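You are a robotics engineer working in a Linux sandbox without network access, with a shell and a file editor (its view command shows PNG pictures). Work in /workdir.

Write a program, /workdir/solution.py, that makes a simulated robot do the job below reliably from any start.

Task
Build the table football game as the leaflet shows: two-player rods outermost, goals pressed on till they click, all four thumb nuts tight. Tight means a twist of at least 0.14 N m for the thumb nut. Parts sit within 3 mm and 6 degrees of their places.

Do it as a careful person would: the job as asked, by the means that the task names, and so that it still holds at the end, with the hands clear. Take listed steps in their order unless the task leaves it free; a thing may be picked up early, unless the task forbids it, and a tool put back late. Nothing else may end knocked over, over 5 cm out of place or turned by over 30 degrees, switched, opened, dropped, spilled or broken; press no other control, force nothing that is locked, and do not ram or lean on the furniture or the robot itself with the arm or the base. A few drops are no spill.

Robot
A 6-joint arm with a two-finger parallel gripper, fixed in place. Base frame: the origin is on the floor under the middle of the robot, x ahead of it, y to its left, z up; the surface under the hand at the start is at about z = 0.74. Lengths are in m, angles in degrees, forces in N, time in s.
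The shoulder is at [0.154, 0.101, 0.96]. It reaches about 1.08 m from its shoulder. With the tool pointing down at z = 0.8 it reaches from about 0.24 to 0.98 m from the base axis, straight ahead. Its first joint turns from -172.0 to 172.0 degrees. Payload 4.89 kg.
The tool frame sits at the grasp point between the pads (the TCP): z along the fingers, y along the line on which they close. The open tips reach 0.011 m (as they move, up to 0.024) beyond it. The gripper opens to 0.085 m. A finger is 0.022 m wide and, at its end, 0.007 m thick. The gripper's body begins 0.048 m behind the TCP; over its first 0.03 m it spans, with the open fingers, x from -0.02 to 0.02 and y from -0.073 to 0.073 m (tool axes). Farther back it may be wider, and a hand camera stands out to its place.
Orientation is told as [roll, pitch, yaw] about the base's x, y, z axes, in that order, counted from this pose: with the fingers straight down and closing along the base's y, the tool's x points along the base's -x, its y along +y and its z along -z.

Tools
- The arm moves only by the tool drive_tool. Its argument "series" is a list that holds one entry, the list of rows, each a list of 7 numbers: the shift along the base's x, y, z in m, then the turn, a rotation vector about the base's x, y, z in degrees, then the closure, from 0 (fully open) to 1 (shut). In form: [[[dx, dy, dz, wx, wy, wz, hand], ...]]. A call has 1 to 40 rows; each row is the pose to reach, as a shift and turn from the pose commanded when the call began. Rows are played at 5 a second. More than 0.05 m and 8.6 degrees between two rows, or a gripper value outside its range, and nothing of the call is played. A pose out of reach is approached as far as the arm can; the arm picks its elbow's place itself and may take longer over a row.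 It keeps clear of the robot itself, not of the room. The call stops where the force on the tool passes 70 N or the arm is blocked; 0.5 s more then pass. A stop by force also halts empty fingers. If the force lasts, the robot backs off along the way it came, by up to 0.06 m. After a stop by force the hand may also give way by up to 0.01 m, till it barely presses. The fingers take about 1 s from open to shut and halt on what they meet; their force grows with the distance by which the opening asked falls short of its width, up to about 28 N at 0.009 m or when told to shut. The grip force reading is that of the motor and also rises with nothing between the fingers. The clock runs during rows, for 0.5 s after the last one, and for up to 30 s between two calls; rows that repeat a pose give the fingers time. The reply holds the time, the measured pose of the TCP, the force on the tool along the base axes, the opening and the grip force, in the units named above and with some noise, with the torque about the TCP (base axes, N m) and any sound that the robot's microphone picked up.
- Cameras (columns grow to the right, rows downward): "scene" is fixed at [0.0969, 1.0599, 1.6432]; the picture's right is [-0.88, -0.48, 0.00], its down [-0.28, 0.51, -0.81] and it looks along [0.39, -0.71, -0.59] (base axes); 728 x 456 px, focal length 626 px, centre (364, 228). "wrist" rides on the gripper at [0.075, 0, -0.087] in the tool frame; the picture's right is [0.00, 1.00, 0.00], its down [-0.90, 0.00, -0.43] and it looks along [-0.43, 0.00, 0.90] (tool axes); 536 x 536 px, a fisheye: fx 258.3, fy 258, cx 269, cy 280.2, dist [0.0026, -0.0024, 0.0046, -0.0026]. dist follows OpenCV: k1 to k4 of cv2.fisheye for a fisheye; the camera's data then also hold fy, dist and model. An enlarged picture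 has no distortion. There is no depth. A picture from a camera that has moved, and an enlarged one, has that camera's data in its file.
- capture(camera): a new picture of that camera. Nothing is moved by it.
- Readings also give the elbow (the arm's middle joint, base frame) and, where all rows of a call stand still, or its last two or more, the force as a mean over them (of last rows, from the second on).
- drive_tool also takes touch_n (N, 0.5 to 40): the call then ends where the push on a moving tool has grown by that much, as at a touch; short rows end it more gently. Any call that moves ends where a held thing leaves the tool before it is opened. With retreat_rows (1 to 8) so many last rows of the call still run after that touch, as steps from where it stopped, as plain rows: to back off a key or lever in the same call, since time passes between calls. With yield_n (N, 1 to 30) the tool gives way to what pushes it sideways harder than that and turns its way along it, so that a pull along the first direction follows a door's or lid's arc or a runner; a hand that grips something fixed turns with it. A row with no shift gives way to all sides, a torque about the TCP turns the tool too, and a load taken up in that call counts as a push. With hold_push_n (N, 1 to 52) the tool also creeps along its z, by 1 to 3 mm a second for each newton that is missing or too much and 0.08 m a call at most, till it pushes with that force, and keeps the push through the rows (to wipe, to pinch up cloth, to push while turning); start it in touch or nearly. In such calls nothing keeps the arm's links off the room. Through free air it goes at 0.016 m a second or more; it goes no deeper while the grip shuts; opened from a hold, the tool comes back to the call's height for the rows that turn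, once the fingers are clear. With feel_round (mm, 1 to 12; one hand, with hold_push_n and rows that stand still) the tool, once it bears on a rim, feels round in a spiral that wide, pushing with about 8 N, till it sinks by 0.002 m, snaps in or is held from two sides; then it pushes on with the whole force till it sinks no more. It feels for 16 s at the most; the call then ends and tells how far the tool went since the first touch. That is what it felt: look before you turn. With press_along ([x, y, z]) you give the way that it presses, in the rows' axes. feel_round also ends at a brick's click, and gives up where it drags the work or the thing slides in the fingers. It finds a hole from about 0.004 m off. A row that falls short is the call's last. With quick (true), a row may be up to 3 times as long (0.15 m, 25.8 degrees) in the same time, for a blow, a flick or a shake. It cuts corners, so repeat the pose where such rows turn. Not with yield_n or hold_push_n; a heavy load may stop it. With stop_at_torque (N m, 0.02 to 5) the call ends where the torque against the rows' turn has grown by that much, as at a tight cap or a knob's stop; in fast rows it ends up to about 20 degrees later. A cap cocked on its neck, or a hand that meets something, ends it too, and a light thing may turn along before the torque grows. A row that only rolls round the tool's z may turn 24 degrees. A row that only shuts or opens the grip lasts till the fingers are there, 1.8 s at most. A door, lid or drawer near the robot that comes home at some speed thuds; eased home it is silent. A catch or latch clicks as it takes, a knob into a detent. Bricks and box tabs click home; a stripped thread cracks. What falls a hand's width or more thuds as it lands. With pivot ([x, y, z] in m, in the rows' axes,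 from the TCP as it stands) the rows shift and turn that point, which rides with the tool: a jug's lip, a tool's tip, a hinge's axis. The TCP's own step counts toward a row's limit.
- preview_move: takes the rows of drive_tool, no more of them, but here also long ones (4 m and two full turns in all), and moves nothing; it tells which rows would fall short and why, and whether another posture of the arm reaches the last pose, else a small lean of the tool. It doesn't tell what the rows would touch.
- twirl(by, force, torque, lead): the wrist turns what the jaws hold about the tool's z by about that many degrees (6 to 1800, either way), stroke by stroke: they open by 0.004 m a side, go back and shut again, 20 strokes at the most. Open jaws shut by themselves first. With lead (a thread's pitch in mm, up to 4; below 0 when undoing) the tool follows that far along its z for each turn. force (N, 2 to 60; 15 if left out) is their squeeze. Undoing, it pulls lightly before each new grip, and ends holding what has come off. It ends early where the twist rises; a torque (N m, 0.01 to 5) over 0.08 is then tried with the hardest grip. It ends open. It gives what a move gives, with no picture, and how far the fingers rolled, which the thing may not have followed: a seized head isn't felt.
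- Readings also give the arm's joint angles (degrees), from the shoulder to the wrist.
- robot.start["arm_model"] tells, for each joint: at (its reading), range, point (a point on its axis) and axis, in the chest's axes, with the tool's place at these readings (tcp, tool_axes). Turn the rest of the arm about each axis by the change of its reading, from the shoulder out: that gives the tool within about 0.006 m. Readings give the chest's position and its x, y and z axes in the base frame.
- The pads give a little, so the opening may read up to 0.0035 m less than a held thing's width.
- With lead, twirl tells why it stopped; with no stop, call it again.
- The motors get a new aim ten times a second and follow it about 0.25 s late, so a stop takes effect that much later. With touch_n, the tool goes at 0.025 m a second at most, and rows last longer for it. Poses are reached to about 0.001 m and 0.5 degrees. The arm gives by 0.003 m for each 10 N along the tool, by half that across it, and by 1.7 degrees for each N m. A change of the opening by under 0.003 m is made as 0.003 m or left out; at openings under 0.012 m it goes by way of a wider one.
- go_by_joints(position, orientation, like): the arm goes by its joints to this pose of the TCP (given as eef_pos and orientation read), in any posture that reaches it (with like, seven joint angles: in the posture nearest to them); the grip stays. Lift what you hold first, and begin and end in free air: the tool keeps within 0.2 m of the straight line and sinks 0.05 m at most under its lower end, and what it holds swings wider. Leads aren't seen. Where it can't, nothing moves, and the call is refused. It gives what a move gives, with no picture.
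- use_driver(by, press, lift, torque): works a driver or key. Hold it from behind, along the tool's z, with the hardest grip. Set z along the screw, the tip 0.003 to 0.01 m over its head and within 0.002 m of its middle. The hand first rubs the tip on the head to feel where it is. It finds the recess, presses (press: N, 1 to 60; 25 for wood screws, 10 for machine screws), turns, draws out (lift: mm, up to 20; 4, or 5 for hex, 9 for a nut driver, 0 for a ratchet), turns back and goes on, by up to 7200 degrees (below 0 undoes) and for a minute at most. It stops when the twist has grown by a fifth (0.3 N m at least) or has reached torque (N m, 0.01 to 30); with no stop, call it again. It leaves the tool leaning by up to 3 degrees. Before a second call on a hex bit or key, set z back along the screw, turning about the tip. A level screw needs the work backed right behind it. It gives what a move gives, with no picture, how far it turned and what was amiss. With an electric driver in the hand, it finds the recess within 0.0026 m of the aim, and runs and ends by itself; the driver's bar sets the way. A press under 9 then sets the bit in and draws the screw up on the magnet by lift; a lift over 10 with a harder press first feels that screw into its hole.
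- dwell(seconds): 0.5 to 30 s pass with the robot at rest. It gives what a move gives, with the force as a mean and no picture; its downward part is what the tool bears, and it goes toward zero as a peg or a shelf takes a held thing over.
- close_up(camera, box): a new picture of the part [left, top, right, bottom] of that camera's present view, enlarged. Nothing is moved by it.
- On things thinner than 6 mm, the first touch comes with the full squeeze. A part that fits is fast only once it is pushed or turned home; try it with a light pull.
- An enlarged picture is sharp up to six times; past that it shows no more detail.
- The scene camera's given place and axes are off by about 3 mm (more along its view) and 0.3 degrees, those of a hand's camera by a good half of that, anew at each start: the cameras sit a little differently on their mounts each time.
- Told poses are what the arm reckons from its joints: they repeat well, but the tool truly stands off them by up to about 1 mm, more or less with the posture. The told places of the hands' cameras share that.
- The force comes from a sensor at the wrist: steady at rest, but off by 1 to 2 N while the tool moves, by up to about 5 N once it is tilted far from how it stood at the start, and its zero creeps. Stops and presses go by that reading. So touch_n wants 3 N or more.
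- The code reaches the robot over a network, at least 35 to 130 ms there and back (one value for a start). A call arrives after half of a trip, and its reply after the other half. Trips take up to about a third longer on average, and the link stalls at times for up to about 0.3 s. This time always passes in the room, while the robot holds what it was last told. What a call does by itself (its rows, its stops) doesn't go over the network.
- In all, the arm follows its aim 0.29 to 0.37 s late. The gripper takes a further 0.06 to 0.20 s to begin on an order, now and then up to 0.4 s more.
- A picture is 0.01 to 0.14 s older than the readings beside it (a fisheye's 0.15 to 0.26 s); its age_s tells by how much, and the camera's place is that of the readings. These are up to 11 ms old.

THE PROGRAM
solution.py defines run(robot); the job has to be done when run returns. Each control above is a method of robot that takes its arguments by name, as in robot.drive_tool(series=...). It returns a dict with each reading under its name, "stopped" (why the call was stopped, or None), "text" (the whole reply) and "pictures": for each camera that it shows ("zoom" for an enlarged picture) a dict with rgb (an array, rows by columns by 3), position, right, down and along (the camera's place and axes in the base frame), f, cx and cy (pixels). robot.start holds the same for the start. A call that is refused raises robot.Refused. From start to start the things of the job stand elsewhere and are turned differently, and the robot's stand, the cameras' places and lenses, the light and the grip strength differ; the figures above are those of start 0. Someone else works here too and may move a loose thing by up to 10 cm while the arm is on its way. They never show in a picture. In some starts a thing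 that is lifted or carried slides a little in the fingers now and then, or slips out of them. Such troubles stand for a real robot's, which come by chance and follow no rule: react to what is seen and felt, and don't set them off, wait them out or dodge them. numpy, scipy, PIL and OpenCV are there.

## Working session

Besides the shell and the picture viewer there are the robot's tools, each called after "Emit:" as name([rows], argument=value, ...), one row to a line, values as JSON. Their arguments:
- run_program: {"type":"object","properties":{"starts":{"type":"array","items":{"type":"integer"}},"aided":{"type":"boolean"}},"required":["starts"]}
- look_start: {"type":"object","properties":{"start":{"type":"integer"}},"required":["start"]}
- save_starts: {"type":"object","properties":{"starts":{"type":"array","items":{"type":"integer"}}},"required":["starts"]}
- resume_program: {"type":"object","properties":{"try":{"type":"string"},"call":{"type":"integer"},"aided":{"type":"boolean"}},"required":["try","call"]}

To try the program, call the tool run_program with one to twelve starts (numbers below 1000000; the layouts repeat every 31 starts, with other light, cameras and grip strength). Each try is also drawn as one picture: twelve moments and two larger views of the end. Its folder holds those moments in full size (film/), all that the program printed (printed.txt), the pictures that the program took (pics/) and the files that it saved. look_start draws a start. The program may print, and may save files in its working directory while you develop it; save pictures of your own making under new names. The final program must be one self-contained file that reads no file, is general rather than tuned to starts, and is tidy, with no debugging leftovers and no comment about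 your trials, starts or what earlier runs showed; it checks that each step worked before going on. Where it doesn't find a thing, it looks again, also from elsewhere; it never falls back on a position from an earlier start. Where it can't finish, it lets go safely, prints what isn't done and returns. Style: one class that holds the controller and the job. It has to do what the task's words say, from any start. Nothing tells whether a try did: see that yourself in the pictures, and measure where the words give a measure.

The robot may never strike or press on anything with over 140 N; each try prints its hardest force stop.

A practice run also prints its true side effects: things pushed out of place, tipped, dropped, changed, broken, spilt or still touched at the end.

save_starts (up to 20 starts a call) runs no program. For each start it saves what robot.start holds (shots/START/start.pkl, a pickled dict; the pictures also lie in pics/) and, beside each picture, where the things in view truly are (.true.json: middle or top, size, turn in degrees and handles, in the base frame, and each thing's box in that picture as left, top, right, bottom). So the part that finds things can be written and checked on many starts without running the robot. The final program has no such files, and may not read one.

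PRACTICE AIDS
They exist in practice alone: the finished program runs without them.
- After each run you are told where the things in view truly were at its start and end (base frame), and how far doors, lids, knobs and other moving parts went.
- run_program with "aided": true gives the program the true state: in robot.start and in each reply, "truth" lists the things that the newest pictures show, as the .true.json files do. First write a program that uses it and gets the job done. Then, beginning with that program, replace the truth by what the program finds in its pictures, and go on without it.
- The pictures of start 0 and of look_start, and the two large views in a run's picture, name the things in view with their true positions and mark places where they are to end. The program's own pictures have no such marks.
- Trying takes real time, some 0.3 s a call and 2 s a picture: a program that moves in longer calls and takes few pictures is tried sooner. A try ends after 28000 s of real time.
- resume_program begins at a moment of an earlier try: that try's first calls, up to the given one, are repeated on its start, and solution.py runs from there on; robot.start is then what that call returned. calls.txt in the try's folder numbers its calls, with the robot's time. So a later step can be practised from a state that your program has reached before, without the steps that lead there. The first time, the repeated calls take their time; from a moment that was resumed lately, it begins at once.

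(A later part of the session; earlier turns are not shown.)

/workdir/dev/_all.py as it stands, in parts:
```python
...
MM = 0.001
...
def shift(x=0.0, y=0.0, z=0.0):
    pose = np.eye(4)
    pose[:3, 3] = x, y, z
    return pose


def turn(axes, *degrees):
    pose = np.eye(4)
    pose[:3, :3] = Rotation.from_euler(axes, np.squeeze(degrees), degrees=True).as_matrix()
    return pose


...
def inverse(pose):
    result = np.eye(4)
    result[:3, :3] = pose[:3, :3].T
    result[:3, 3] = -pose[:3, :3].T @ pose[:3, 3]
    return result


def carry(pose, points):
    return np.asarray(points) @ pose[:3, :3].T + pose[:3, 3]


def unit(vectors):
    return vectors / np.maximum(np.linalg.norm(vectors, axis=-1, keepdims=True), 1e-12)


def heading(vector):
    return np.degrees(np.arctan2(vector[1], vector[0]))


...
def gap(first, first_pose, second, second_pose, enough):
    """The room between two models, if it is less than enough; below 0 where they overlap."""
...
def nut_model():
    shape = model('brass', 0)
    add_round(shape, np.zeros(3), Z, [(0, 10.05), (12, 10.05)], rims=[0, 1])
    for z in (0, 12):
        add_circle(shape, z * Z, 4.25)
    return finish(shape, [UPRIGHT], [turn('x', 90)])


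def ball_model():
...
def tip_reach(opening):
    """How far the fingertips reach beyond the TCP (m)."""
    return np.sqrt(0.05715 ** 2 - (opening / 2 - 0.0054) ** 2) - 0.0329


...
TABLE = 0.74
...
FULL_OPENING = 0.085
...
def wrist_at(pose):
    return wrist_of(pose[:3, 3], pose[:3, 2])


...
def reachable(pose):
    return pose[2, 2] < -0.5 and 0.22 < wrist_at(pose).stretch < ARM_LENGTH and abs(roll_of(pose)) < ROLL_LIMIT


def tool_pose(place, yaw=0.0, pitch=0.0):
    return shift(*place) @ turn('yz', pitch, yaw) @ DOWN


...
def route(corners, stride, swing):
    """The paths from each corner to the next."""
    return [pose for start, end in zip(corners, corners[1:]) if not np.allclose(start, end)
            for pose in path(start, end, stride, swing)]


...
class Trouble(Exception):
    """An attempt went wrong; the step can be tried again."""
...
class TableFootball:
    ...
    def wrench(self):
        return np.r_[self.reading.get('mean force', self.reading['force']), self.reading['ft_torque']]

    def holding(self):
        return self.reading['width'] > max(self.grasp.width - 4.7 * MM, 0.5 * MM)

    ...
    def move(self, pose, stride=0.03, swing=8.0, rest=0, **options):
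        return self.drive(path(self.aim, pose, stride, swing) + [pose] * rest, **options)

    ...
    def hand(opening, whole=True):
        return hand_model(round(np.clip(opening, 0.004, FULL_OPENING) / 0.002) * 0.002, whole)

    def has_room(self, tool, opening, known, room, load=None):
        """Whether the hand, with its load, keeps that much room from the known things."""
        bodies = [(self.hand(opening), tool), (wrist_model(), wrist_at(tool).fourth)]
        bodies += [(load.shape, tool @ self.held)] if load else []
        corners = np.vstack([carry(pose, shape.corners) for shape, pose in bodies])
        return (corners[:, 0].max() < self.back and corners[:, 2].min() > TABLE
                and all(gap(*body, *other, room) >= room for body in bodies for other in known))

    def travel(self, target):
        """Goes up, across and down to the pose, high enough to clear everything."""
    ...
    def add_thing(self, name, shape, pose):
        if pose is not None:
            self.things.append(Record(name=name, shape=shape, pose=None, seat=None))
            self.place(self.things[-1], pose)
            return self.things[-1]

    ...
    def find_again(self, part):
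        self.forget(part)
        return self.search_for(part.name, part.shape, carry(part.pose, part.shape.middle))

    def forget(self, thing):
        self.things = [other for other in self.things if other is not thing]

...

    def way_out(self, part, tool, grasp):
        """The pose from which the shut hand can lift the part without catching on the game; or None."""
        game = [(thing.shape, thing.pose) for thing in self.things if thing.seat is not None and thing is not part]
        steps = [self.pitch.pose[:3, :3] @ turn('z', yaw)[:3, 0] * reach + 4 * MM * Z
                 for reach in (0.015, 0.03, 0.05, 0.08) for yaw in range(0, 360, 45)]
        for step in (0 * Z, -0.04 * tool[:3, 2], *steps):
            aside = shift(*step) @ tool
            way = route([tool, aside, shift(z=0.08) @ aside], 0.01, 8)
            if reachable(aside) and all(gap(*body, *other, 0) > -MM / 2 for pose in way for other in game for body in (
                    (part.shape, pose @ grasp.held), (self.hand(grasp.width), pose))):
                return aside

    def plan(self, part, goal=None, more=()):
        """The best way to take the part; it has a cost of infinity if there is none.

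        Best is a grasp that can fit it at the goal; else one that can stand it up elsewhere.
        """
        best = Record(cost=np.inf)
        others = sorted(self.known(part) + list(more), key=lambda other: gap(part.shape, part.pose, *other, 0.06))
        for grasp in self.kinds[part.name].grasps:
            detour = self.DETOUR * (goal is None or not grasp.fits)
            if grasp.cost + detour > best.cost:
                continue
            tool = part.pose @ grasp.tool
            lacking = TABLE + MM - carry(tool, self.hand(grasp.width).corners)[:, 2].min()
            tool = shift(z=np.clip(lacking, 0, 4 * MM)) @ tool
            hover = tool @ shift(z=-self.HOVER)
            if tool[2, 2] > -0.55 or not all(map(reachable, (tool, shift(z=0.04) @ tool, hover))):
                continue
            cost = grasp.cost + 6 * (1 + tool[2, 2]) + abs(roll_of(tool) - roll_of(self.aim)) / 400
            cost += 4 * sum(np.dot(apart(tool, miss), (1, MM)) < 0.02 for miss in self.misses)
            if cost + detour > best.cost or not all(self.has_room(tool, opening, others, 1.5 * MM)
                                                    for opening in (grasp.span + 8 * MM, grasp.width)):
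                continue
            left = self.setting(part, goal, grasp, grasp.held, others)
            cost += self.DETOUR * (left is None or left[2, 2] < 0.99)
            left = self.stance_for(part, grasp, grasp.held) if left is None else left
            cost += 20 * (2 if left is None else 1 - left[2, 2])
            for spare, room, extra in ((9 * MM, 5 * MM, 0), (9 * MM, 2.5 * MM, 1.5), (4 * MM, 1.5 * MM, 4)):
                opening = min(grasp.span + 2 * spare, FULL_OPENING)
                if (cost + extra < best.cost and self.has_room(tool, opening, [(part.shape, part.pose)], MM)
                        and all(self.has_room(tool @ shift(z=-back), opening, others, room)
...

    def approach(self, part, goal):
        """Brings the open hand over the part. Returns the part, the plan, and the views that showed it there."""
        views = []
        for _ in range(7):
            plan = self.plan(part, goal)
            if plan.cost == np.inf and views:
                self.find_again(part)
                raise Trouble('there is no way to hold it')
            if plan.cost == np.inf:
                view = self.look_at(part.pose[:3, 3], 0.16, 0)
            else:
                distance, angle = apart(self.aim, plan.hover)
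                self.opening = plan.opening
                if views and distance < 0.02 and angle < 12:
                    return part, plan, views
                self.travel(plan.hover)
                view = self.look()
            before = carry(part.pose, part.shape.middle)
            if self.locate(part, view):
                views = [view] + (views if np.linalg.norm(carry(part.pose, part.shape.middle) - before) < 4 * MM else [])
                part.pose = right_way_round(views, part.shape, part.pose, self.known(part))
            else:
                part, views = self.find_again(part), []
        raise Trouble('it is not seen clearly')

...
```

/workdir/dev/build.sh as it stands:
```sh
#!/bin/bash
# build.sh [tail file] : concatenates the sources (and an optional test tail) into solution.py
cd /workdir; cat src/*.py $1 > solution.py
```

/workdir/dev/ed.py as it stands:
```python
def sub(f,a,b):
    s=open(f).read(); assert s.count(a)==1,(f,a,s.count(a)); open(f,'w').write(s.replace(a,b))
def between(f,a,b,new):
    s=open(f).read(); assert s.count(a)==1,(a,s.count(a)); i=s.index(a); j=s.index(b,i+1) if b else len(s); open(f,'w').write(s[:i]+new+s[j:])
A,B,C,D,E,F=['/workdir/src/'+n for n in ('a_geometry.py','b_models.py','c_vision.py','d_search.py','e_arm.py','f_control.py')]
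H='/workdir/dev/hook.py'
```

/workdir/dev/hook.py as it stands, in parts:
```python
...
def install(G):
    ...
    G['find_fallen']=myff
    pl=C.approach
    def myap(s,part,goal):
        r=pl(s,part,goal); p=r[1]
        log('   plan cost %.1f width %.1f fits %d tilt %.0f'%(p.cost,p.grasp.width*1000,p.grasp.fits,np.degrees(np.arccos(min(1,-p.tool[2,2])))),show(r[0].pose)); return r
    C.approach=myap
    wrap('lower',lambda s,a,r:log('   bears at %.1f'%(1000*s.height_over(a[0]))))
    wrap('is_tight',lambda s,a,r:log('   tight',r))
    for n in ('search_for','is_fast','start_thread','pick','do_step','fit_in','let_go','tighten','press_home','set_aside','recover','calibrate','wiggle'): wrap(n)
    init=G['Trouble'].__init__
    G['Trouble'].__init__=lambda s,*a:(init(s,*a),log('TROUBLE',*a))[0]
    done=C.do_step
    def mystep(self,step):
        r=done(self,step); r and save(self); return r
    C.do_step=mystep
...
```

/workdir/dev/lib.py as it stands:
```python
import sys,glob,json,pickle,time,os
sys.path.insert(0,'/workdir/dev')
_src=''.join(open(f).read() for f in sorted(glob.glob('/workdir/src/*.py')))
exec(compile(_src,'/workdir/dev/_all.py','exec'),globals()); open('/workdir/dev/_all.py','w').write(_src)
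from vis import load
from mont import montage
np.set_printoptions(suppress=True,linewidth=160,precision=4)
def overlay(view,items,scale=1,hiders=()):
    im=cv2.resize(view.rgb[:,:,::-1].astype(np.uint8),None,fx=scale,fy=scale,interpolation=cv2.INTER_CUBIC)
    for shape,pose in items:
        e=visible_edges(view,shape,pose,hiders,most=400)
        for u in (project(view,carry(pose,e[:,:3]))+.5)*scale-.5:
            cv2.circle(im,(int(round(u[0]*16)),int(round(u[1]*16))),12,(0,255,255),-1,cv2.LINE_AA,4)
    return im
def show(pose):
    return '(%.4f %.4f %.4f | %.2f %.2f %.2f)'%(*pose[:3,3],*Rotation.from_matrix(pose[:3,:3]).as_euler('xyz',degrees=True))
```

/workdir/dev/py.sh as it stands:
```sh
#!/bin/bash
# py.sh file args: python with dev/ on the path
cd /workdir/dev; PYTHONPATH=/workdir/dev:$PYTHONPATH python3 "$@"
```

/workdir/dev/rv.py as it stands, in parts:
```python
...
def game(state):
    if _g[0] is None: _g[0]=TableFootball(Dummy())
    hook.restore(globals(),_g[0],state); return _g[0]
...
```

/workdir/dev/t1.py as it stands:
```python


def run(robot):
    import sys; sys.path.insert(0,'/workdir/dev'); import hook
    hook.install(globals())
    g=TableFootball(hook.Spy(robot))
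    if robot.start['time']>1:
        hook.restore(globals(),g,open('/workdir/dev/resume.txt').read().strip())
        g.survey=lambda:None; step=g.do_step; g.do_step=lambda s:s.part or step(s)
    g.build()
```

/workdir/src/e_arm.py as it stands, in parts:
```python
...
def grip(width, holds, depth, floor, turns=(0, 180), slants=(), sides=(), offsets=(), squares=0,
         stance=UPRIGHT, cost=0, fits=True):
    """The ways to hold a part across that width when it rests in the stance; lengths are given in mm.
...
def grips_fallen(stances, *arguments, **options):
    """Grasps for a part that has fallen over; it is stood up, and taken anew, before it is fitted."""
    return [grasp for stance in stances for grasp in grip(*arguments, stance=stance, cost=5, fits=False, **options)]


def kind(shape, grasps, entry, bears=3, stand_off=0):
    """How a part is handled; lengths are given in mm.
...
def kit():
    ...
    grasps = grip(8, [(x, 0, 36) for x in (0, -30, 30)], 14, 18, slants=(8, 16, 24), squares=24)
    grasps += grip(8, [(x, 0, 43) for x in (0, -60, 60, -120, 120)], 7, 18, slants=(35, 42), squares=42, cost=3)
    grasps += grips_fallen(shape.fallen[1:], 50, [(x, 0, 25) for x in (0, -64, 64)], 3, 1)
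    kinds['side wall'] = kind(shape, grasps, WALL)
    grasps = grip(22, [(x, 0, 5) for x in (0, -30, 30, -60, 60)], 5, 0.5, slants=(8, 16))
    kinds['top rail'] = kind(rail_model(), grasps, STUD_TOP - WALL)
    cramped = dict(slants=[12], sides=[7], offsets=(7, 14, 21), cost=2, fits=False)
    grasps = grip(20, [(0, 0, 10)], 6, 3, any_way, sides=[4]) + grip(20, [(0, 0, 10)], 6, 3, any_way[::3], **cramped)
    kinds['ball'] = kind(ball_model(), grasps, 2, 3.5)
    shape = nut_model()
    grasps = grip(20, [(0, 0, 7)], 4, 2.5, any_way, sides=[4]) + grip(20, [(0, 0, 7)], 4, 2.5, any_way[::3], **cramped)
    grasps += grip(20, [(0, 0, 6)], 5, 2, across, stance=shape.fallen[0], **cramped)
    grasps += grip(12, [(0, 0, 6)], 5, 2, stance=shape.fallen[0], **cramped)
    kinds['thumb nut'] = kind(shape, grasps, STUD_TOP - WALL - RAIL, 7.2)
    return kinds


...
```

```bash
cd /workdir && cat > /tmp/e2.py <<'EOF'
from ed import *
sub(F,"    def approach(self, part, goal):",'''    def drags(self, part):
        """Ways to drag the part to where the hand can take it from above: the opening and the tool's poses."""
        def plain(pose):
            tools = ((pose @ grasp.tool, grasp.span + 0.012) for grasp in self.kinds[part.name].grasps if grasp.cost < 1)
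            return any(reachable(tool) and self.has_room(tool, opening, known, 4 * MM) for tool, opening in tools)

        known, corners = self.neighbours(part), carry(part.pose, part.shape.corners)
        top = corners[corners[:, 2] > corners[:, 2].max() - MM].mean(0)
        steps = [step for step in self.steps_aside()
                 if all(gap(part.shape, shift(*share * step + 3 * MM * Z) @ part.pose, *other, 0) >= 0
                        for share in (0.2, 0.4, 0.6, 0.8, 1) for other in known) and plain(shift(*step) @ part.pose)]
        ways = itertools.product(range(-40, 41, 10), range(-5, 40, 5), range(0, 360, 30), (0, FULL_OPENING), (0, 6 * MM))
        for lean, slant, yaw, opening, inset in sorted(ways, key=lambda way: abs(way[0]) + abs(way[1]) + way[4] / MM):
            tool = tool_pose(top, heading(self.pitch.pose[:, 0]) + yaw, lean) @ shift(y=inset) @ turn('x', slant)
            edge = -opening / 2 + (7 * MM * np.sign(slant) if opening == 0 else -3.5 * MM)
            tool = tool @ shift(-0.011 * np.sign(lean), -edge, -tip_reach(opening))
            for step in steps if self.has_room(tool, opening, known, 2 * MM) else ():
                way = [tool @ shift(z=-0.07), tool, shift(*step) @ tool, shift(*step) @ tool @ shift(z=-0.07)]
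                if all(reachable(pose) and self.has_room(pose, opening, known, 2 * MM) for pose in way[:1] + route(way, 0.015, 8)):
                    yield opening, way

    def drag_clear(self, part):
        """Drags a part that can not be taken where it lies, with a fingertip on its top."""
        self.opening, way = next(self.drags(part), (self.opening, None))
        if way is None:
            self.find_again(part)
            raise Trouble('there is no way to hold it')
        self.travel(way[0])
        self.move(shift(z=4 * MM) @ way[1], 0.005, rest=2, touch_n=7)
        self.zero = self.wrench()
        while self.wrench()[2] - self.zero[2] < 4 and self.aim[2, 3] > way[1][2, 3] - 7 * MM:
            self.move(shift(z=-MM) @ self.aim, rest=2)
        step = way[2] @ inverse(way[1])
        self.move(step @ self.aim, 3 * MM, rest=2, touch_n=8)
        part.pose = shift(*(self.aim - way[1])[:2, 3]) @ part.pose
        self.move(self.aim @ shift(z=-0.07), 0.01)

    def approach(self, part, goal):''')
sub(F,"""                self.find_again(part)
                raise Trouble('there is no way to hold it')
            if plan.cost == np.inf:
""","""                self.drag_clear(part)
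            if plan.cost == np.inf:
""")
sub(F,"""        steps = [self.pitch.pose[:3, :3] @ turn('z', yaw)[:3, 0] * reach + 4 * MM * Z
                 for reach in (0.015, 0.03, 0.05, 0.08) for yaw in range(0, 360, 45)]
        for step in (0 * Z, -0.04 * tool[:3, 2], *steps):
""","""        for step in (0 * Z, -0.04 * tool[:3, 2], *(step + 4 * MM * Z for step in self.steps_aside())):
""")
sub(F,"    def way_out(self",'''    def neighbours(self, part, more=()):
        """The other things, the nearest first."""
        return sorted(self.known(part) + list(more), key=lambda other: gap(part.shape, part.pose, *other, 0.06))

    def steps_aside(self):
        """Level shifts along and across the board, the shortest first."""
        return [(self.pitch.pose @ turn('z', yaw))[:3, 0] * reach
                for reach in (0.02, 0.035, 0.05, 0.07, 0.09) for yaw in range(0, 360, 30)]

    def way_out(self''')
sub(F,"""        best = Record(cost=np.inf)
        others = sorted(self.known(part) + list(more), key=lambda other: gap(part.shape, part.pose, *other, 0.06))
""","""        best, others = Record(cost=np.inf), self.neighbours(part, more)
""")
EOF
dev/py.sh /tmp/e2.py
cat > /tmp/dr.py <<'EOF'
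from rv import *
g=game(sys.argv[1]); name='thumb nut'; sh=g.kinds[name].shape
g.things=[t for t in g.things if t.seat is not None or t.name not in('thumb nut','ball')]
if len(sys.argv)>3:
    for t in g.things:
        if t.seat is not None or t is g.pitch: t.pose=shift(float(sys.argv[3]))@t.pose
    g.back+=max(0,float(sys.argv[3]))
for y in map(int,sys.argv[2].split(',')):
    row=''; t0=time.time()
    for x in range(-144,145,32) if abs(y)>100 else range(-112,113,16):
        z=TABLE if abs(y)>100 else TABLE+.02
        pose=shift(*carry(g.pitch.pose,[x*MM,y*MM,0])[:2],z)
        if any(gap(sh,shift(z=.001)@pose,*o,0)<-.0005 for o in g.known()): row+='    '; continue
        p=g.add_thing(name,sh,pose); r=next(g.drags(p),None); g.forget(p)
        row+='   #' if r is None else ' %s%02d'%('o' if r[0] else 'c',np.degrees(np.arccos(min(1,-r[1][1][2,2]))))
    print('%4d'%y,row,'%.0fs'%(time.time()-t0),flush=True)
EOF
(timeout 500 dev/py.sh /tmp/dr.py /workdir/runs/021_start32/state292.pkl 113,125,140 > /tmp/b1.txt 2>&1 &  timeout 500 dev/py.sh /tmp/dr.py /workdir/runs/021_start32/state292.pkl 30,55,72 > /tmp/b2.txt 2>&1; wait; cat /tmp/b1.txt /tmp/b2.txt)
```

```text
 113  c09 c20 o11   #   #   #   #   #   # o09 31s
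 125  c00 o09 o09 o11 o10 c09 o10 o10 o10 o00 15s
 140  o00 c00 o00 o11 o10 o00 o00 o10 o10 o00 14s
  30    #       #   #   #   #   #   #   #   #   #   #   #       # 88s
  55    #   #   #   #   #       #   #   #       #   #   #   #   # 57s
  72    #   #   #   #   #   #   #   #   #   #   #   #   #   #   # 62s
```

```bash
cd /workdir && cat > /tmp/e3.py <<'EOF'
from ed import *
sub(F,"shift(-0.011 * np.sign(lean), -edge","shift(0.011 * np.sign(lean), -edge")
sub(F,"""grasp.span + 0.012) for grasp""","""grasp.span + 0.018) for grasp""")
sub(F,"self.has_room(tool, opening, known, 4 * MM) for tool","self.has_room(tool, opening, known, 2 * MM) for tool")
EOF
dev/py.sh /tmp/e3.py
(timeout 500 dev/py.sh /tmp/dr.py /workdir/runs/021_start32/state292.pkl 113,-113,118,125 > /tmp/b1.txt 2>&1 &  timeout 500 dev/py.sh /tmp/dr.py /workdir/runs/021_start32/state292.pkl 30,55,72 > /tmp/b2.txt 2>&1; wait; cat /tmp/b1.txt /tmp/b2.txt)
```

```text
 113    # c36   #   #   #   #   #   #   #   # 45s
-113  o39 c36   # o30 o30   # c44 o30 o30 o39 37s
 118  c31 c30 o20   #   # o20   #   #   #   # 49s
 125  c00 c30 o04   # o29 o20 o20   # c34 o00 35s
  30    #     o11 c00 o11   # o11 c00 o00   # o00 c00   #       # 95s
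  55    #   #   # o00   #       # o00   #       # o00   #   #   # 90s
  72    #   #   #   #   #   #   #   #   #   #   #   #   #   #   # 71s
```

```bash
cd /workdir && cat > /tmp/e4.py <<'EOF'
from ed import *
sub(F,"np.clip(opening, 0.004, FULL_OPENING)","np.clip(opening, 0, FULL_OPENING)")
sub(F,"""                self.drag_clear(part)
""","""                self.drag_clear(part)
                raise Trouble('it had to be dragged clear')
""")
sub(F,"(0, FULL_OPENING), (0, 6 * MM))","(0, FULL_OPENING), (0, 4 * MM, 7 * MM))")
sub(F,"+ way[4] / MM)","+ 2 * way[4] / MM)")
EOF
dev/py.sh /tmp/e4.py
(timeout 500 dev/py.sh /tmp/dr.py /workdir/runs/021_start32/state292.pkl 113,118,72 > /tmp/b1.txt 2>&1 &  timeout 560 dev/py.sh band.py /workdir/runs/021_start32/state292.pkl b u 113,125,140,-113,-125 > /tmp/b2.txt 2>&1; wait; cat /tmp/b1.txt /tmp/b2.txt)
```

```text
 113    # c36   #   #   #   #   #   #   #   # 50s
 118  c30 c30   #   #   # o20   # c31   # c36 58s
  72    #   #   #   #   #   #   #   #   #   #   #   #   #   #   # 156s
kit 1.7s {'ball': 5216, 'thumb nut': 6436}
 113 OO#.W######.######s 106s
 125 ....W######.######s 99s
 140 .....OWWWO...OWW#O. 69s
-113 s######.######W.wss 78s
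-125 .s####O.W####s..... 61s
```

```bash
cd /workdir && cat > /tmp/dbg.py <<'EOF'
from rv import *
g=game('/workdir/runs/021_start32/state292.pkl'); sh=g.kinds['thumb nut'].shape
P=g.pitch.pose
for Y,z,sl in ((72,12,(20,25,30,35)),(113,-8,(5,15,20,25,30,35))):
  top=carry(P,[0,Y*MM,z*MM])
  for opening in (0,.085):
   for slant in sl:
    if opening and slant>5: continue
    for inset in (0,.004,.007):
      out=[]
      for yaw in (0,180):
        tool = tool_pose(top, heading(P[:, 0]) + yaw, 0) @ shift(y=inset) @ turn('x', slant)
        edge = -opening / 2 + (7 * MM * np.sign(slant) if opening == 0 else -3.5 * MM)
        tool = tool @ shift(0, -edge, -tip_reach(opening))
        d=(inverse(P)@tool)[1,2]
        if (d>0)!=(Y<100): continue
        gs=[(gap(g.hand(opening),tool,t.shape,t.pose,.01)*1000,t.name) for t in g.things if t.name!='thumb nut']
        print(Y,opening,slant,inset,yaw,reachable(tool),reachable(tool@shift(z=-.07)),'%.3f'%wrist_at(tool).stretch,[(round(a,1),n) for a,n in sorted(gs)[:2]])
EOF
dev/py.sh /tmp/dbg.py
```

```text
72 0 20 0 180 True True 0.537 [(np.float64(-3.8), 'top rail'), (np.float64(-3.6), 'side wall')]
72 0 20 0.004 180 True True 0.532 [(np.float64(-1.7), 'side wall'), (np.float64(-1.2), 'top rail')]
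72 0 20 0.007 180 True True 0.529 [(np.float64(0.6), 'top rail'), (np.float64(1.3), 'side wall')]
72 0 25 0 180 True True 0.517 [(np.float64(-3.5), 'side wall'), (np.float64(-0.7), 'top rail')]
72 0 25 0.004 180 True True 0.513 [(np.float64(-0.5), 'side wall'), (np.float64(1.6), 'top rail')]
72 0 25 0.007 180 True True 0.510 [(np.float64(2.5), 'side wall'), (np.float64(3.2), 'top rail')]
72 0 30 0 180 True True 0.499 [(np.float64(-3.2), 'side wall'), (np.float64(2.0), 'top rail')]
72 0 30 0.004 180 True True 0.495 [(np.float64(0.8), 'side wall'), (np.float64(4.1), 'top rail')]
72 0 30 0.007 180 True True 0.492 [(np.float64(3.8), 'side wall'), (np.float64(6.3), 'top rail')]
72 0 35 0 180 True True 0.483 [(np.float64(-1.8), 'side wall'), (np.float64(3.6), 'top rail')]
72 0 35 0.004 180 True True 0.479 [(np.float64(2.2), 'side wall'), (np.float64(6.4), 'top rail')]
72 0 35 0.007 180 True True 0.476 [(np.float64(5.2), 'side wall'), (np.float64(8.3), 'top rail')]
113 0 5 0 0 True True 0.677 [(np.float64(-13.5), 'side wall'), (np.float64(-13.0), 'top rail')]
113 0 5 0.004 0 True True 0.681 [(np.float64(-14.1), 'top rail'), (np.float64(-11.9), 'side wall')]
113 0 5 0.007 0 True True 0.684 [(np.float64(-13.6), 'top rail'), (np.float64(-9.3), 'side wall')]
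113 0 15 0 0 True True 0.727 [(np.float64(-12.9), 'top rail'), (np.float64(-4.6), 'side wall')]
113 0 15 0.004 0 True True 0.731 [(np.float64(-10.9), 'top rail'), (np.float64(-0.9), 'side wall')]
113 0 15 0.007 0 True True 0.735 [(np.float64(-8.1), 'top rail'), (np.float64(1.5), 'side wall')]
113 0 20 0 0 True True 0.753 [(np.float64(-8.6), 'top rail'), (np.float64(-2.6), 'board')]
113 0 20 0.004 0 True True 0.757 [(np.float64(-4.8), 'top rail'), (np.float64(1.4), 'board')]
113 0 20 0.007 0 True True 0.760 [(np.float64(-1.9), 'top rail'), (np.float64(3.6), 'board')]
113 0 25 0 0 True False 0.778 [(np.float64(-2.6), 'top rail'), (np.float64(-1.9), 'board')]
113 0 25 0.004 0 True False 0.782 [(np.float64(1.4), 'top rail'), (np.float64(1.9), 'board')]
113 0 25 0.007 0 True False 0.785 [(np.float64(4.3), 'top rail'), (np.float64(4.8), 'board')]
113 0 30 0 0 True False 0.802 [(np.float64(-1.0), 'board'), (np.float64(3.4), 'top rail')]
113 0 30 0.004 0 False False 0.806 [(np.float64(2.4), 'board'), (np.float64(5.6), 'blue three-player rod')]
113 0 30 0.007 0 False False 0.809 [(np.float64(5.1), 'board'), (np.float64(5.4), 'blue three-player rod')]
113 0 35 0 0 False False 0.826 [(np.float64(-0.2), 'board'), (np.float64(5.3), 'blue three-player rod')]
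113 0 35 0.004 0 False False 0.830 [(np.float64(2.4), 'board'), (np.float64(5.1), 'blue three-player rod')]
113 0 35 0.007 0 False False 0.833 [(np.float64(4.8), 'board'), (np.float64(5.3), 'blue three-player rod')]
113 0.085 5 0 0 True True 0.728 [(np.float64(-7.2), 'top rail'), (np.float64(-1.0), 'side wall')]
113 0.085 5 0.004 0 True True 0.732 [(np.float64(-3.2), 'top rail'), (np.float64(3.0), 'side wall')]
113 0.085 5 0.007 0 True True 0.735 [(np.float64(-0.2), 'top rail'), (np.float64(5.8), 'blue three-player rod')]
```

```bash
cd /workdir && cp dev/src_021/e_arm.py src/e_arm.py && cat > /tmp/e5.py <<'EOF'
from ed import *
between(E,"    kinds['ball'] = kind(","    kinds['thumb nut'] = kind(",'''    cramped = dict(slants=[12], sides=[7], cost=2, fits=False)
    grasps = grip(20, [(0, 0, 10)], 6, 3, any_way, sides=[4]) + grip(20, [(0, 0, 10)], 6, 3, any_way[::2], **cramped)
    kinds['ball'] = kind(ball_model(), grasps, 2, 3.5)
    shape = nut_model()
    grasps = grip(20, [(0, 0, 7)], 4, 2.5, any_way, sides=[4])
    grasps += grips_fallen(shape.fallen, 20, [(0, 0, 6)], 5, 2, across, [12], sides=(4, 7))
    grasps += grips_fallen(shape.fallen, 12, [(0, 0, 6)], 5, 2, slants=[12], sides=(4, 7))
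''')
s=open(F).read().replace('grasp.span','grasp.width'); open(F,'w').write(s)
sub(F,"""            if cost + detour > best.cost or not all(self.has_room(tool, opening, others, 1.5 * MM)
                                                    for opening in (grasp.width + 8 * MM, grasp.width)):
""","""            if cost + detour > best.cost or not self.has_room(tool, grasp.width + 8 * MM, others, 1.5 * MM):
""")
between(F,"    def drags(self","    def drag_clear(",'''    def drags(self, part):
        """Ways to drag the part toward where the hand can take it from above: the opening and the tool's poses."""
        def leads_clear(step):
            slid = (shift(*share * step + 3 * MM * Z) @ part.pose for share in (0.2, 0.4, 0.6, 0.8, 1))
            tools = ((shift(*step) @ part.pose @ grasp.tool, grasp.width + 0.018)
                     for grasp in self.kinds[part.name].grasps if grasp.cost < 1)
            return (all(gap(part.shape, pose, *other, 0) >= 0 for pose in slid for other in known)
                    and any(reachable(tool) and self.has_room(tool, opening, known, 2 * MM) for tool, opening in tools))

        known, corners = self.neighbours(part), carry(part.pose, part.shape.corners)
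        top = corners[corners[:, 2] > corners[:, 2].max() - MM].mean(0)
        steps = list(filter(leads_clear, self.steps_aside()))[:8]
        steps += [unit(step) * 0.015 for step in steps]
        presses = itertools.product(range(-40, 41, 10), range(-5, 40, 5), (0, 4, 7), range(0, 360, 30), (0, FULL_OPENING))
        for lean, slant, inset, yaw, opening in sorted(presses, key=lambda one: np.abs(one[:3]) @ (1, 1, 2)):
            tip = 0.011 * np.sign(-lean), -opening / 2 - 0.0035 if opening else 0.007 * np.sign(slant), tip_reach(opening)
            tool = tool_pose(top, heading(self.pitch.pose[:, 0]) + yaw, lean)
            tool = tool @ shift(y=inset * MM) @ turn('x', slant) @ inverse(shift(*tip))
            if reachable(tool) and self.has_room(tool, opening, known, 2 * MM):
                for step, back in itertools.product(steps, (0.07 * Z, -0.07 * tool[:3, 2])):
                    way = [shift(*move) @ tool for move in (back, 0 * Z, step, step + back)]
                    if all(map(reachable, way)) and all(self.has_room(pose, opening, known, 2 * MM)
                                                        for pose in route(way, 0.015, 8)):
                        yield opening, way

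''')
between(F,"        step = way[2] @ inverse(way[1])","    def approach(",'''        self.move(way[2] @ inverse(way[1]) @ self.aim, 3 * MM, rest=2, touch_n=8)
        part.pose = shift(*(self.aim - way[1])[:2, 3]) @ part.pose
        self.move(way[3] @ inverse(way[2]) @ self.aim, 0.01)

''')
EOF
dev/py.sh /tmp/e5.py
(timeout 550 dev/py.sh /tmp/dr.py /workdir/runs/021_start32/state292.pkl 113,118,125,140,-113 > /tmp/b1.txt 2>&1 &  timeout 550 dev/py.sh /tmp/dr.py /workdir/runs/021_start32/state292.pkl 30,55,72 > /tmp/b2.txt 2>&1; wait; cat /tmp/b1.txt /tmp/b2.txt)
```

```text
 113  c39 c36   #   #   #   #   #   #   #   # 60s
 118  c20 c30 o20 c30 c29 o20 o20 o29 c31 c20 38s
 125  c00 c25 o04 c35 o30 o20 o20 o30 c34 c00 31s
 140  o00 c00 o00 c34 o29 c00 o00 o30 c34 o00 27s
-113  c29 c36   # o30 o30 c41 c41 o30 c40 c29 59s
  30    #     o11 c00 c04   # c11 c00 o00   # o00 c00 c26       # 117s
  55    #   # o04 o00   #       # o00   #       # o00 o09   #   # 125s
  72    #   #   # c24   #   #   # c24   #   #   # c24   #   #   # 99s
```

```bash
cd /workdir && sed -i "s/'calibrate','wiggle')/'calibrate','wiggle','drag_clear')/" dev/hook.py && dev/build.sh dev/t1.py && echo /workdir/runs/021_start32/state292.pkl > dev/resume.txt && grep -n "SAVED 292" -B3 -A30 runs/021_start32/log.txt | cut -c1-170
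```

```text
589-   board (713.4 -60.4 759.9 | 0.02 0.04 -89.98) share 1.00 n 190
590-> sits top rail  
591-   off (0.1 0.0 0.0 | 0.00 0.16 0.01) share 0.95 n 483 True
592:SAVED 292 cpu 79
593-> do_step thumb nut
594-> pick thumb nut 
595-#293 t594.2 drive 12 {'quick': True} [919.3, -116.2, 852.4] [0.1, 0.1, -89.9] F [0.61, -0.22, -0.14] T [0.02, 0.05, 0.01] w38.5 g0  
596-#294 capture {'camera': 'wrist'}
597-  view 56
598-> locate thumb nut 
599-   found (919.2 -116.2 740.2 | 0.00 0.00 0.00) share 0.84 n 94
600-   plan cost 0.0 width 20.0 fits 1 tilt 0 (919.2 -116.2 740.2 | 0.00 0.00 0.00)
601-#295 t598.7 drive 15 {'touch_n': 7} [919.6, -116.6, 767.1] [0.1, 0.1, -89.9] F [0.8, 0.3, 0.0] T [-0.05, 0.12, 0.02] w38.5 g0  
602-#296 capture {'camera': 'wrist'}
603-  view 57
604-   preclose (918.5 -115.3 740.2 | -0.00 0.00 -0.00) share 0.07 n 94
605-TROUBLE it is no longer between the fingers
606-#297 t600.2 drive 3  [919.3, -116.0, 853.3] [0.2, 0.1, -89.9] F [0.7, -0.3, -0.2] T [0.02, 0.11, -0.01] w38.5 g0  
607-> search_for   
608-#298 t603.5 drive 13 {'quick': True} [918.9, -124.2, 963.6] [2.0, -9.9, -20.1] F [0.32, -0.11, -0.35] T [-0.02, 0.04, -0.01] w85.1 g0  
609-#299 capture {'camera': 'wrist'}
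610-  view 58
611-#300 t606.2 drive 9 {'quick': True} [891.3, -160.5, 885.9] [0.0, -0.1, -22.4] F [0.81, -0.51, -0.09] T [0.03, 0.09, 0.0] w85.1 g0  
612-#301 capture {'camera': 'wrist'}
613-  view 59
614-#302 t608.6 drive 8 {'quick': True} [880.7, -221.0, 868.7] [24.7, 5.0, -21.3] F [0.52, 0.61, 0.43] T [-0.15, 0.09, 0.08] w85.1 g0  
615-#303 capture {'camera': 'wrist'}
616-  view 60
617-#304 t611.4 drive 10 {'quick': True} [903.3, -98.9, 875.8] [-24.3, -4.9, -21.2] F [0.76, -1.43, -0.25] T [0.16, 0.11, -0.13] w85.1 g0  
618-#305 capture {'camera': 'wrist'}
619-  view 61
620-   SEARCHED (855.3 -147.4 739.6 | -0.10 -0.13 -5.00) share 0.81 n 241 thumb nut v61 cpu 2
621-> recover
622-#306 t615.7 drive 8  [903.4, -98.6, 906.0] [-24.3, -4.9, -21.2] F [0.78, -1.06, -0.83] T [0.08, 0.08, -0.11] w85.1 g0  
```

Emit:
resume_program(try="021_start32", call=292)

```text
start 32: the program ran to its end; ended at 1707 s after 281 calls; force stops 0; side effects: none; picture: runs/023_start32/film.png
truly, at the start (base frame, m): end wall middle [0.719, -0.3, 0.768], turned 79.0 degrees; side wall middle [0.675, -0.466, 0.773], turned -4.0 degrees; top rail middle [0.667, -0.575, 0.769], turned -4.0 degrees; red score bar middle [0.491, 0.333, 0.753], turned -65.0 degrees; small white ball middle [0.85, 0.387, 0.75], turned 70.0 degrees; end wall middle [0.783, -0.367, 0.768], turned -87.0 degrees; side wall middle [0.671, -0.521, 0.773], turned -4.0 degrees; top rail middle [0.663, -0.629, 0.769], turned -4.0 degrees; blue score bar middle [0.503, 0.431, 0.753], turned -16.0 degrees; small white ball middle [0.743, 0.563, 0.75], turned -177.0 degrees; red two-player rod middle [0.697, 0.25, 0.78], turned -90.0 degrees; blue three-player rod middle [0.697, 0.35, 0.78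], turned -90.0 degrees; red three-player rod middle [0.578, 0.179, 0.768], turned -99.0 degrees; blue two-player rod middle [0.697, 0.3, 0.78], turned -90.0 degrees; red goal middle [0.737, 0.465, 0.757], turned 147.0 degrees; blue goal middle [0.618, 0.457, 0.757], turned 163.0 degrees
truly, at the end (base frame, m): end wall middle [0.713, -0.206, 0.788], turned 90.0 degrees; side wall middle [0.801, -0.06, 0.785], turned -90.0 degrees; top rail middle [0.802, -0.06, 0.815], turned 90.0 degrees; red score bar middle [0.714, 0.084, 0.823], turned -90.0 degrees; small white ball middle [0.626, -0.06, 0.828], turned -20.0 degrees; end wall middle [0.713, 0.084, 0.788], turned -90.0 degrees; side wall middle [0.625, -0.06, 0.785], turned 90.0 degrees; top rail middle [0.626, -0.06, 0.815], turned 90.0 degrees; blue score bar middle [0.714, -0.205, 0.823], turned -90.0 degrees; small white ball middle [0.802, -0.06, 0.828], turned 93.0 degrees; red two-player rod middle [0.688, 0.035, 0.793], turned -90.0 degrees; blue three-player rod middle [0.74, -0.028, 0.793], turned 90.0 degrees; red three-player rod middle [0.688, -0.092, 0.793], turned -90.0 degrees; blue two-player rod middle [0.739, -0.156, 0.793], turned 90.0 degrees; red goal middle [0.713, 0.113, 0.777], turned -90.0 degrees; blue goal middle [0.713, -0.234, 0.777], turned -90.0 degrees
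thumb nut: it is no longer between the fingers
thumb nut: it has left the fingers
thumb nut: it has left the fingers
thumb nut: it had to be dragged clear
Not done: []
```

```bash
cd /workdir && grep -nE "TROUBLE|plan cost|SEARCHED|drag_clear|set_aside|do_step" runs/023_start32/log.txt | cut -c1-150 | head -60; n=$(grep -n drag_clear runs/023_start32/log.txt | head -1 | cut -d: -f1); sed -n "$((n-8)),$((n+30))p" runs/023_start32/log.txt | cut -c1-190
```

```text
1:> do_step thumb nut
8:   plan cost 0.0 width 20.0 fits 1 tilt 0 (919.3 -116.3 740.2 | 0.00 0.00 -89.98)
13:TROUBLE it is no longer between the fingers
28:   SEARCHED (855.2 -147.3 739.8 | -0.08 -0.07 -5.00) share 0.81 n 238 thumb nut v6 cpu 2
31:> do_step thumb nut
38:   plan cost 0.0 width 20.0 fits 1 tilt 0 (882.6 -187.8 740.2 | 0.00 0.00 -89.98)
46:TROUBLE it has left the fingers
62:   SEARCHED (875.5 -188.2 747.8 | 86.63 -20.99 107.71) share 0.74 n 227 thumb nut v12 cpu 1
63:> do_step thumb nut
70:   plan cost 11.1 width 20.0 fits 1 tilt 10 (927.5 -378.3 740.4 | 0.00 0.00 -89.98)
76:> set_aside 
82:> do_step thumb nut
89:   plan cost 0.0 width 20.0 fits 1 tilt 0 (660.1 -330.5 740.1 | 0.00 0.00 -89.98)
135:> do_step thumb nut
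142:   plan cost 12.4 width 20.0 fits 1 tilt 20 (1018.9 -96.4 740.3 | 0.00 0.00 -89.97)
148:> set_aside 
150:TROUBLE it has left the fingers
166:   SEARCHED (1019.4 -98.5 740.3 | 0.01 -0.07 -4.99) share 0.82 n 286 thumb nut v23 cpu 2
167:> do_step thumb nut
174:   plan cost 12.4 width 20.0 fits 1 tilt 20 (1019.4 -98.5 740.6 | 0.00 0.00 -89.97)
180:> set_aside 
186:> do_step thumb nut
193:   plan cost 0.0 width 20.0 fits 1 tilt 0 (660.5 -329.7 740.1 | 0.00 0.00 -89.97)
235:> do_step thumb nut
242:   plan cost 37.4 width 12.0 fits 0 tilt 20 (875.0 -188.2 747.9 | 86.88 0.00 107.42)
248:> set_aside 
254:> do_step thumb nut
261:   plan cost 16.1 width 20.0 fits 1 tilt 50 (659.2 -331.0 750.2 | 89.93 0.00 -0.72)
267:> set_aside 
273:> do_step thumb nut
280:   plan cost 0.0 width 20.0 fits 1 tilt 0 (660.6 -330.8 740.3 | 0.00 0.00 -89.94)
327:> do_step thumb nut
334:> drag_clear thumb nut
348:TROUBLE it had to be dragged clear
351:> do_step thumb nut
363:   plan cost 1.5 width 20.0 fits 1 tilt 0 (890.8 -143.2 740.3 | 0.00 0.00 -89.99)
409:> do_step red score bar
416:   plan cost 0.0 width 16.0 fits 1 tilt 0 (491.1 333.0 739.6 | -0.05 0.03 115.19)
446:> do_step blue score bar
453:   plan cost 0.0 width 16.0 fits 1 tilt 0 (503.2 430.4 740.1 | 0.04 0.16 163.66)
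484:> do_step ball
491:   plan cost 0.0 width 20.0 fits 1 tilt 0 (742.7 562.7 739.9 | 0.00 0.00 -89.99)
519:> do_step ball
526:   plan cost 1.5 width 20.0 fits 1 tilt 0 (850.0 387.1 740.0 | 0.00 0.00 -90.00)
SAVED 465 cpu 51
> do_step thumb nut
> pick thumb nut 
#466 t1364.4 drive 11 {'quick': True} [891.8, -162.3, 899.7] [0.2, 0.0, -22.7] F [1.67, -0.9, 1.73] T [0.05, 0.21, 0.0] w84.7 g0  
#467 capture {'camera': 'wrist'}
  view 36
> locate thumb nut 
   found (855.8 -147.4 739.7 | 0.00 0.00 -89.99) share 0.68 n 69
> drag_clear thumb nut
#468 t1373.0 drive 14 {'quick': True} [902.2, -104.4, 820.5] [0.0, -40.0, -90.2] F [1.55, -1.91, 0.97] T [0.36, 0.12, -0.21] w84.7 g0  
#469 t1376.9 drive 16 {'touch_n': 7} [902.2, -149.1, 770.6] [0.0, -40.0, -90.2] F [1.43, -1.53, 1.02] T [0.27, 0.15, -0.22] w84.7 g0  
#470 t1378.2 drive 3  [902.4, -148.9, 769.7] [0.0, -40.0, -90.2] F [1.26, -1.69, 0.93] T [0.22, 0.14, -0.2] w84.7 g0  
#471 t1379.6 drive 3  [901.4, -149.7, 769.2] [0.0, -40.0, -90.2] F [1.23, -1.74, 1.01] T [0.31, 0.15, -0.19] w84.7 g0  
#472 t1380.8 drive 3  [901.7, -149.6, 767.9] [0.0, -40.0, -90.2] F [1.35, -1.69, 1.07] T [0.29, 0.14, -0.2] w84.7 g0  
#473 t1382.1 drive 3  [901.5, -149.6, 766.9] [0.0, -40.0, -90.2] F [1.31, -1.74, 1.2] T [0.31, 0.12, -0.19] w84.7 g0  
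#474 t1383.4 drive 3  [901.5, -149.3, 766.0] [0.0, -40.0, -90.2] F [1.34, -1.73, 1.34] T [0.33, 0.16, -0.21] w84.7 g0  
#475 t1384.7 drive 3  [901.6, -149.4, 764.9] [-0.1, -40.0, -90.2] F [1.29, -1.79, 1.5] T [0.31, 0.16, -0.2] w84.7 g0  
#476 t1386.0 drive 3  [901.6, -149.3, 764.6] [-0.2, -40.0, -90.1] F [1.48, -1.76, 2.69] T [0.26, 0.24, -0.21] w84.7 g1  
#477 t1387.3 drive 3  [901.4, -149.0, 764.5] [-0.3, -40.1, -90.0] F [1.52, -1.84, 4.1] T [0.25, 0.26, -0.2] w85.1 g1  
#478 t1388.5 drive 3  [901.5, -149.0, 764.4] [-0.4, -40.0, -89.9] F [1.88, -2.35, 5.82] T [0.32, 0.36, -0.17] w85.1 g1  
#479 t1392.0 drive 14 {'touch_n': 8} [935.8, -149.0, 764.2] [-0.5, -40.0, -90.0] F [-0.5, -1.58, 5.4] T [0.29, 0.36, -0.21] w85.1 g2  
#480 t1394.1 drive 7  [936.7, -104.0, 815.4] [0.0, -40.0, -90.2] F [1.2, -1.8, 0.8] T [0.27, 0.13, -0.21] w84.7 g0  
TROUBLE it had to be dragged clear
> recover
#481 t1396.4 drive 8  [936.6, -103.8, 845.9] [0.0, -40.0, -90.2] F [1.21, -1.88, 0.81] T [0.26, 0.12, -0.2] w84.7 g0  
> do_step thumb nut
> pick thumb nut 
#482 t1399.7 drive 11 {'quick': True} [890.6, -146.9, 852.1] [0.1, -0.1, -149.7] F [1.42, -0.07, 1.39] T [0.01, 0.24, 0.0] w38.9 g0  
#483 capture {'camera': 'wrist'}
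  view 37
> locate thumb nut 
   found (890.8 -143.1 740.1 | 0.00 0.00 -89.99) share 0.74 n 94
#484 t1402.3 drive 7 {'quick': True} [891.0, -143.4, 852.2] [0.1, -0.1, -135.3] F [1.36, -0.49, 1.46] T [0.09, 0.22, 0.0] w38.9 g0  
#485 capture {'camera': 'wrist'}
  view 38
> locate thumb nut 
   found (890.8 -143.2 740.3 | 0.00 0.00 -89.99) share 0.79 n 94
   plan cost 1.5 width 20.0 fits 1 tilt 0 (890.8 -143.2 740.3 | 0.00 0.00 -89.99)
#486 t1407.0 drive 15 {'touch_n': 7} [890.6, -143.4, 767.5] [0.0, -0.2, -134.8] F [1.4, -0.3, 1.6] T [0.04, 0.21, 0.02] w38.9 g0  
```

View /workdir/runs/023_start32/film.png

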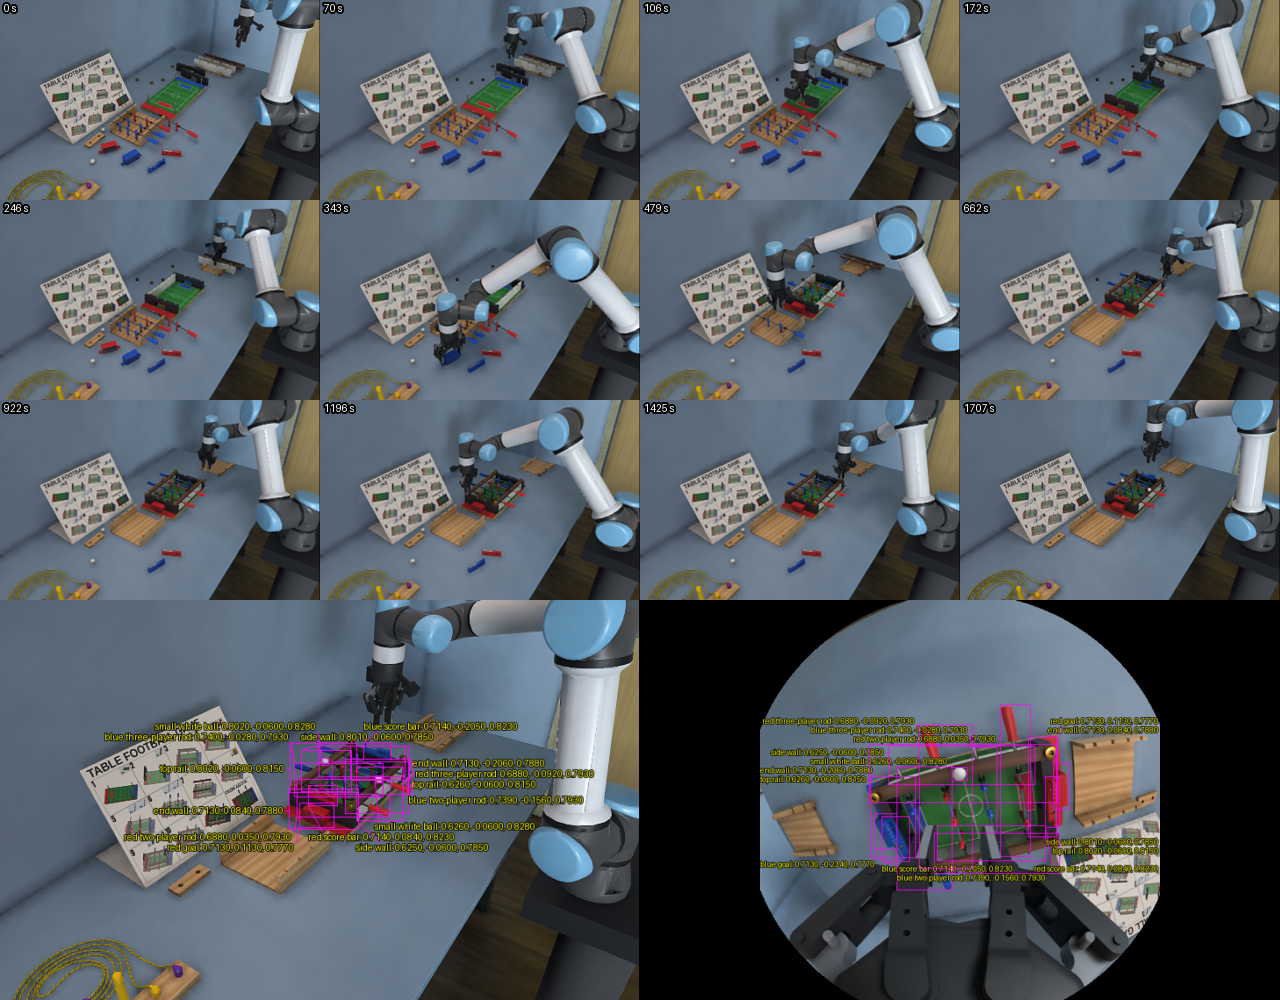

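```bash
cd /workdir && cat > /tmp/e6.py <<'EOF'
from ed import *
sub(F,"way[1][2, 3] - 7 * MM","way[1][2, 3] - 9 * MM")
EOF
dev/py.sh /tmp/e6.py; dev/build.sh dev/t1.py; cat /tmp/first.txt | tr ' ' '\n' | wc -l; cat dev/sm.sh; timeout 560 dev/py.sh mock.py $(cat /tmp/first.txt | tr ' ' '\n' | head -5) 2>&1 | grep -v collides | cut -c1-260
```

```text
24
#!/bin/bash
# sm.sh run : one line per event of note
for r in "$@"; do echo "== $r: $(grep -c SAVED runs/$r/log.txt) saved"; awk '/^> do_step/{s=$3" "$4" "$5} /^#[0-9]/{n=$1} /FORCED|NOTHING|TROUBLE|SEARCHED|NOTFOUND|REFUSED|tight False|^> set_aside/{print NR, n, s":", $0}' runs/$r/log.txt | sed 's/  */ /g' | cut -c1-150; done
Not done: []
../runs/017_start11/state18.pkl | 22s | 364 | calls | end wall lean 40 | aside 0.51,-0.45 | top rail lean 10 | thumb nut lean 10 | aside 0.51,-0.45 | thumb nut lean 20 | aside 0.51,-0.45 | thumb nut lean 30 | aside 0.51,-0.45 | ball lean 20
Not done: []
../runs/017_start3/state18.pkl | 23s | 354 | calls | end wall lean 30 | aside 0.42,-0.18 | top rail lean 10 | thumb nut lean 10 | aside 0.51,-0.48 | thumb nut lean 10 | aside 0.51,-0.48
Not done: []
../runs/017_start4/state18.pkl | 13s | 336 | calls | thumb nut lean 10 | aside 0.78,-0.39
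Not done: []
../runs/017_start5/state18.pkl | 11s | 336 | calls | aside 0.81,-0.30 | red three-player rod lean 4
Not done: []
../runs/017_start6/state18.pkl | 15s | 348 | calls | blue goal lean 20 | aside 0.60,0.54 | red two-player rod lean 12 | thumb nut lean 10 | aside 0.78,-0.39
```

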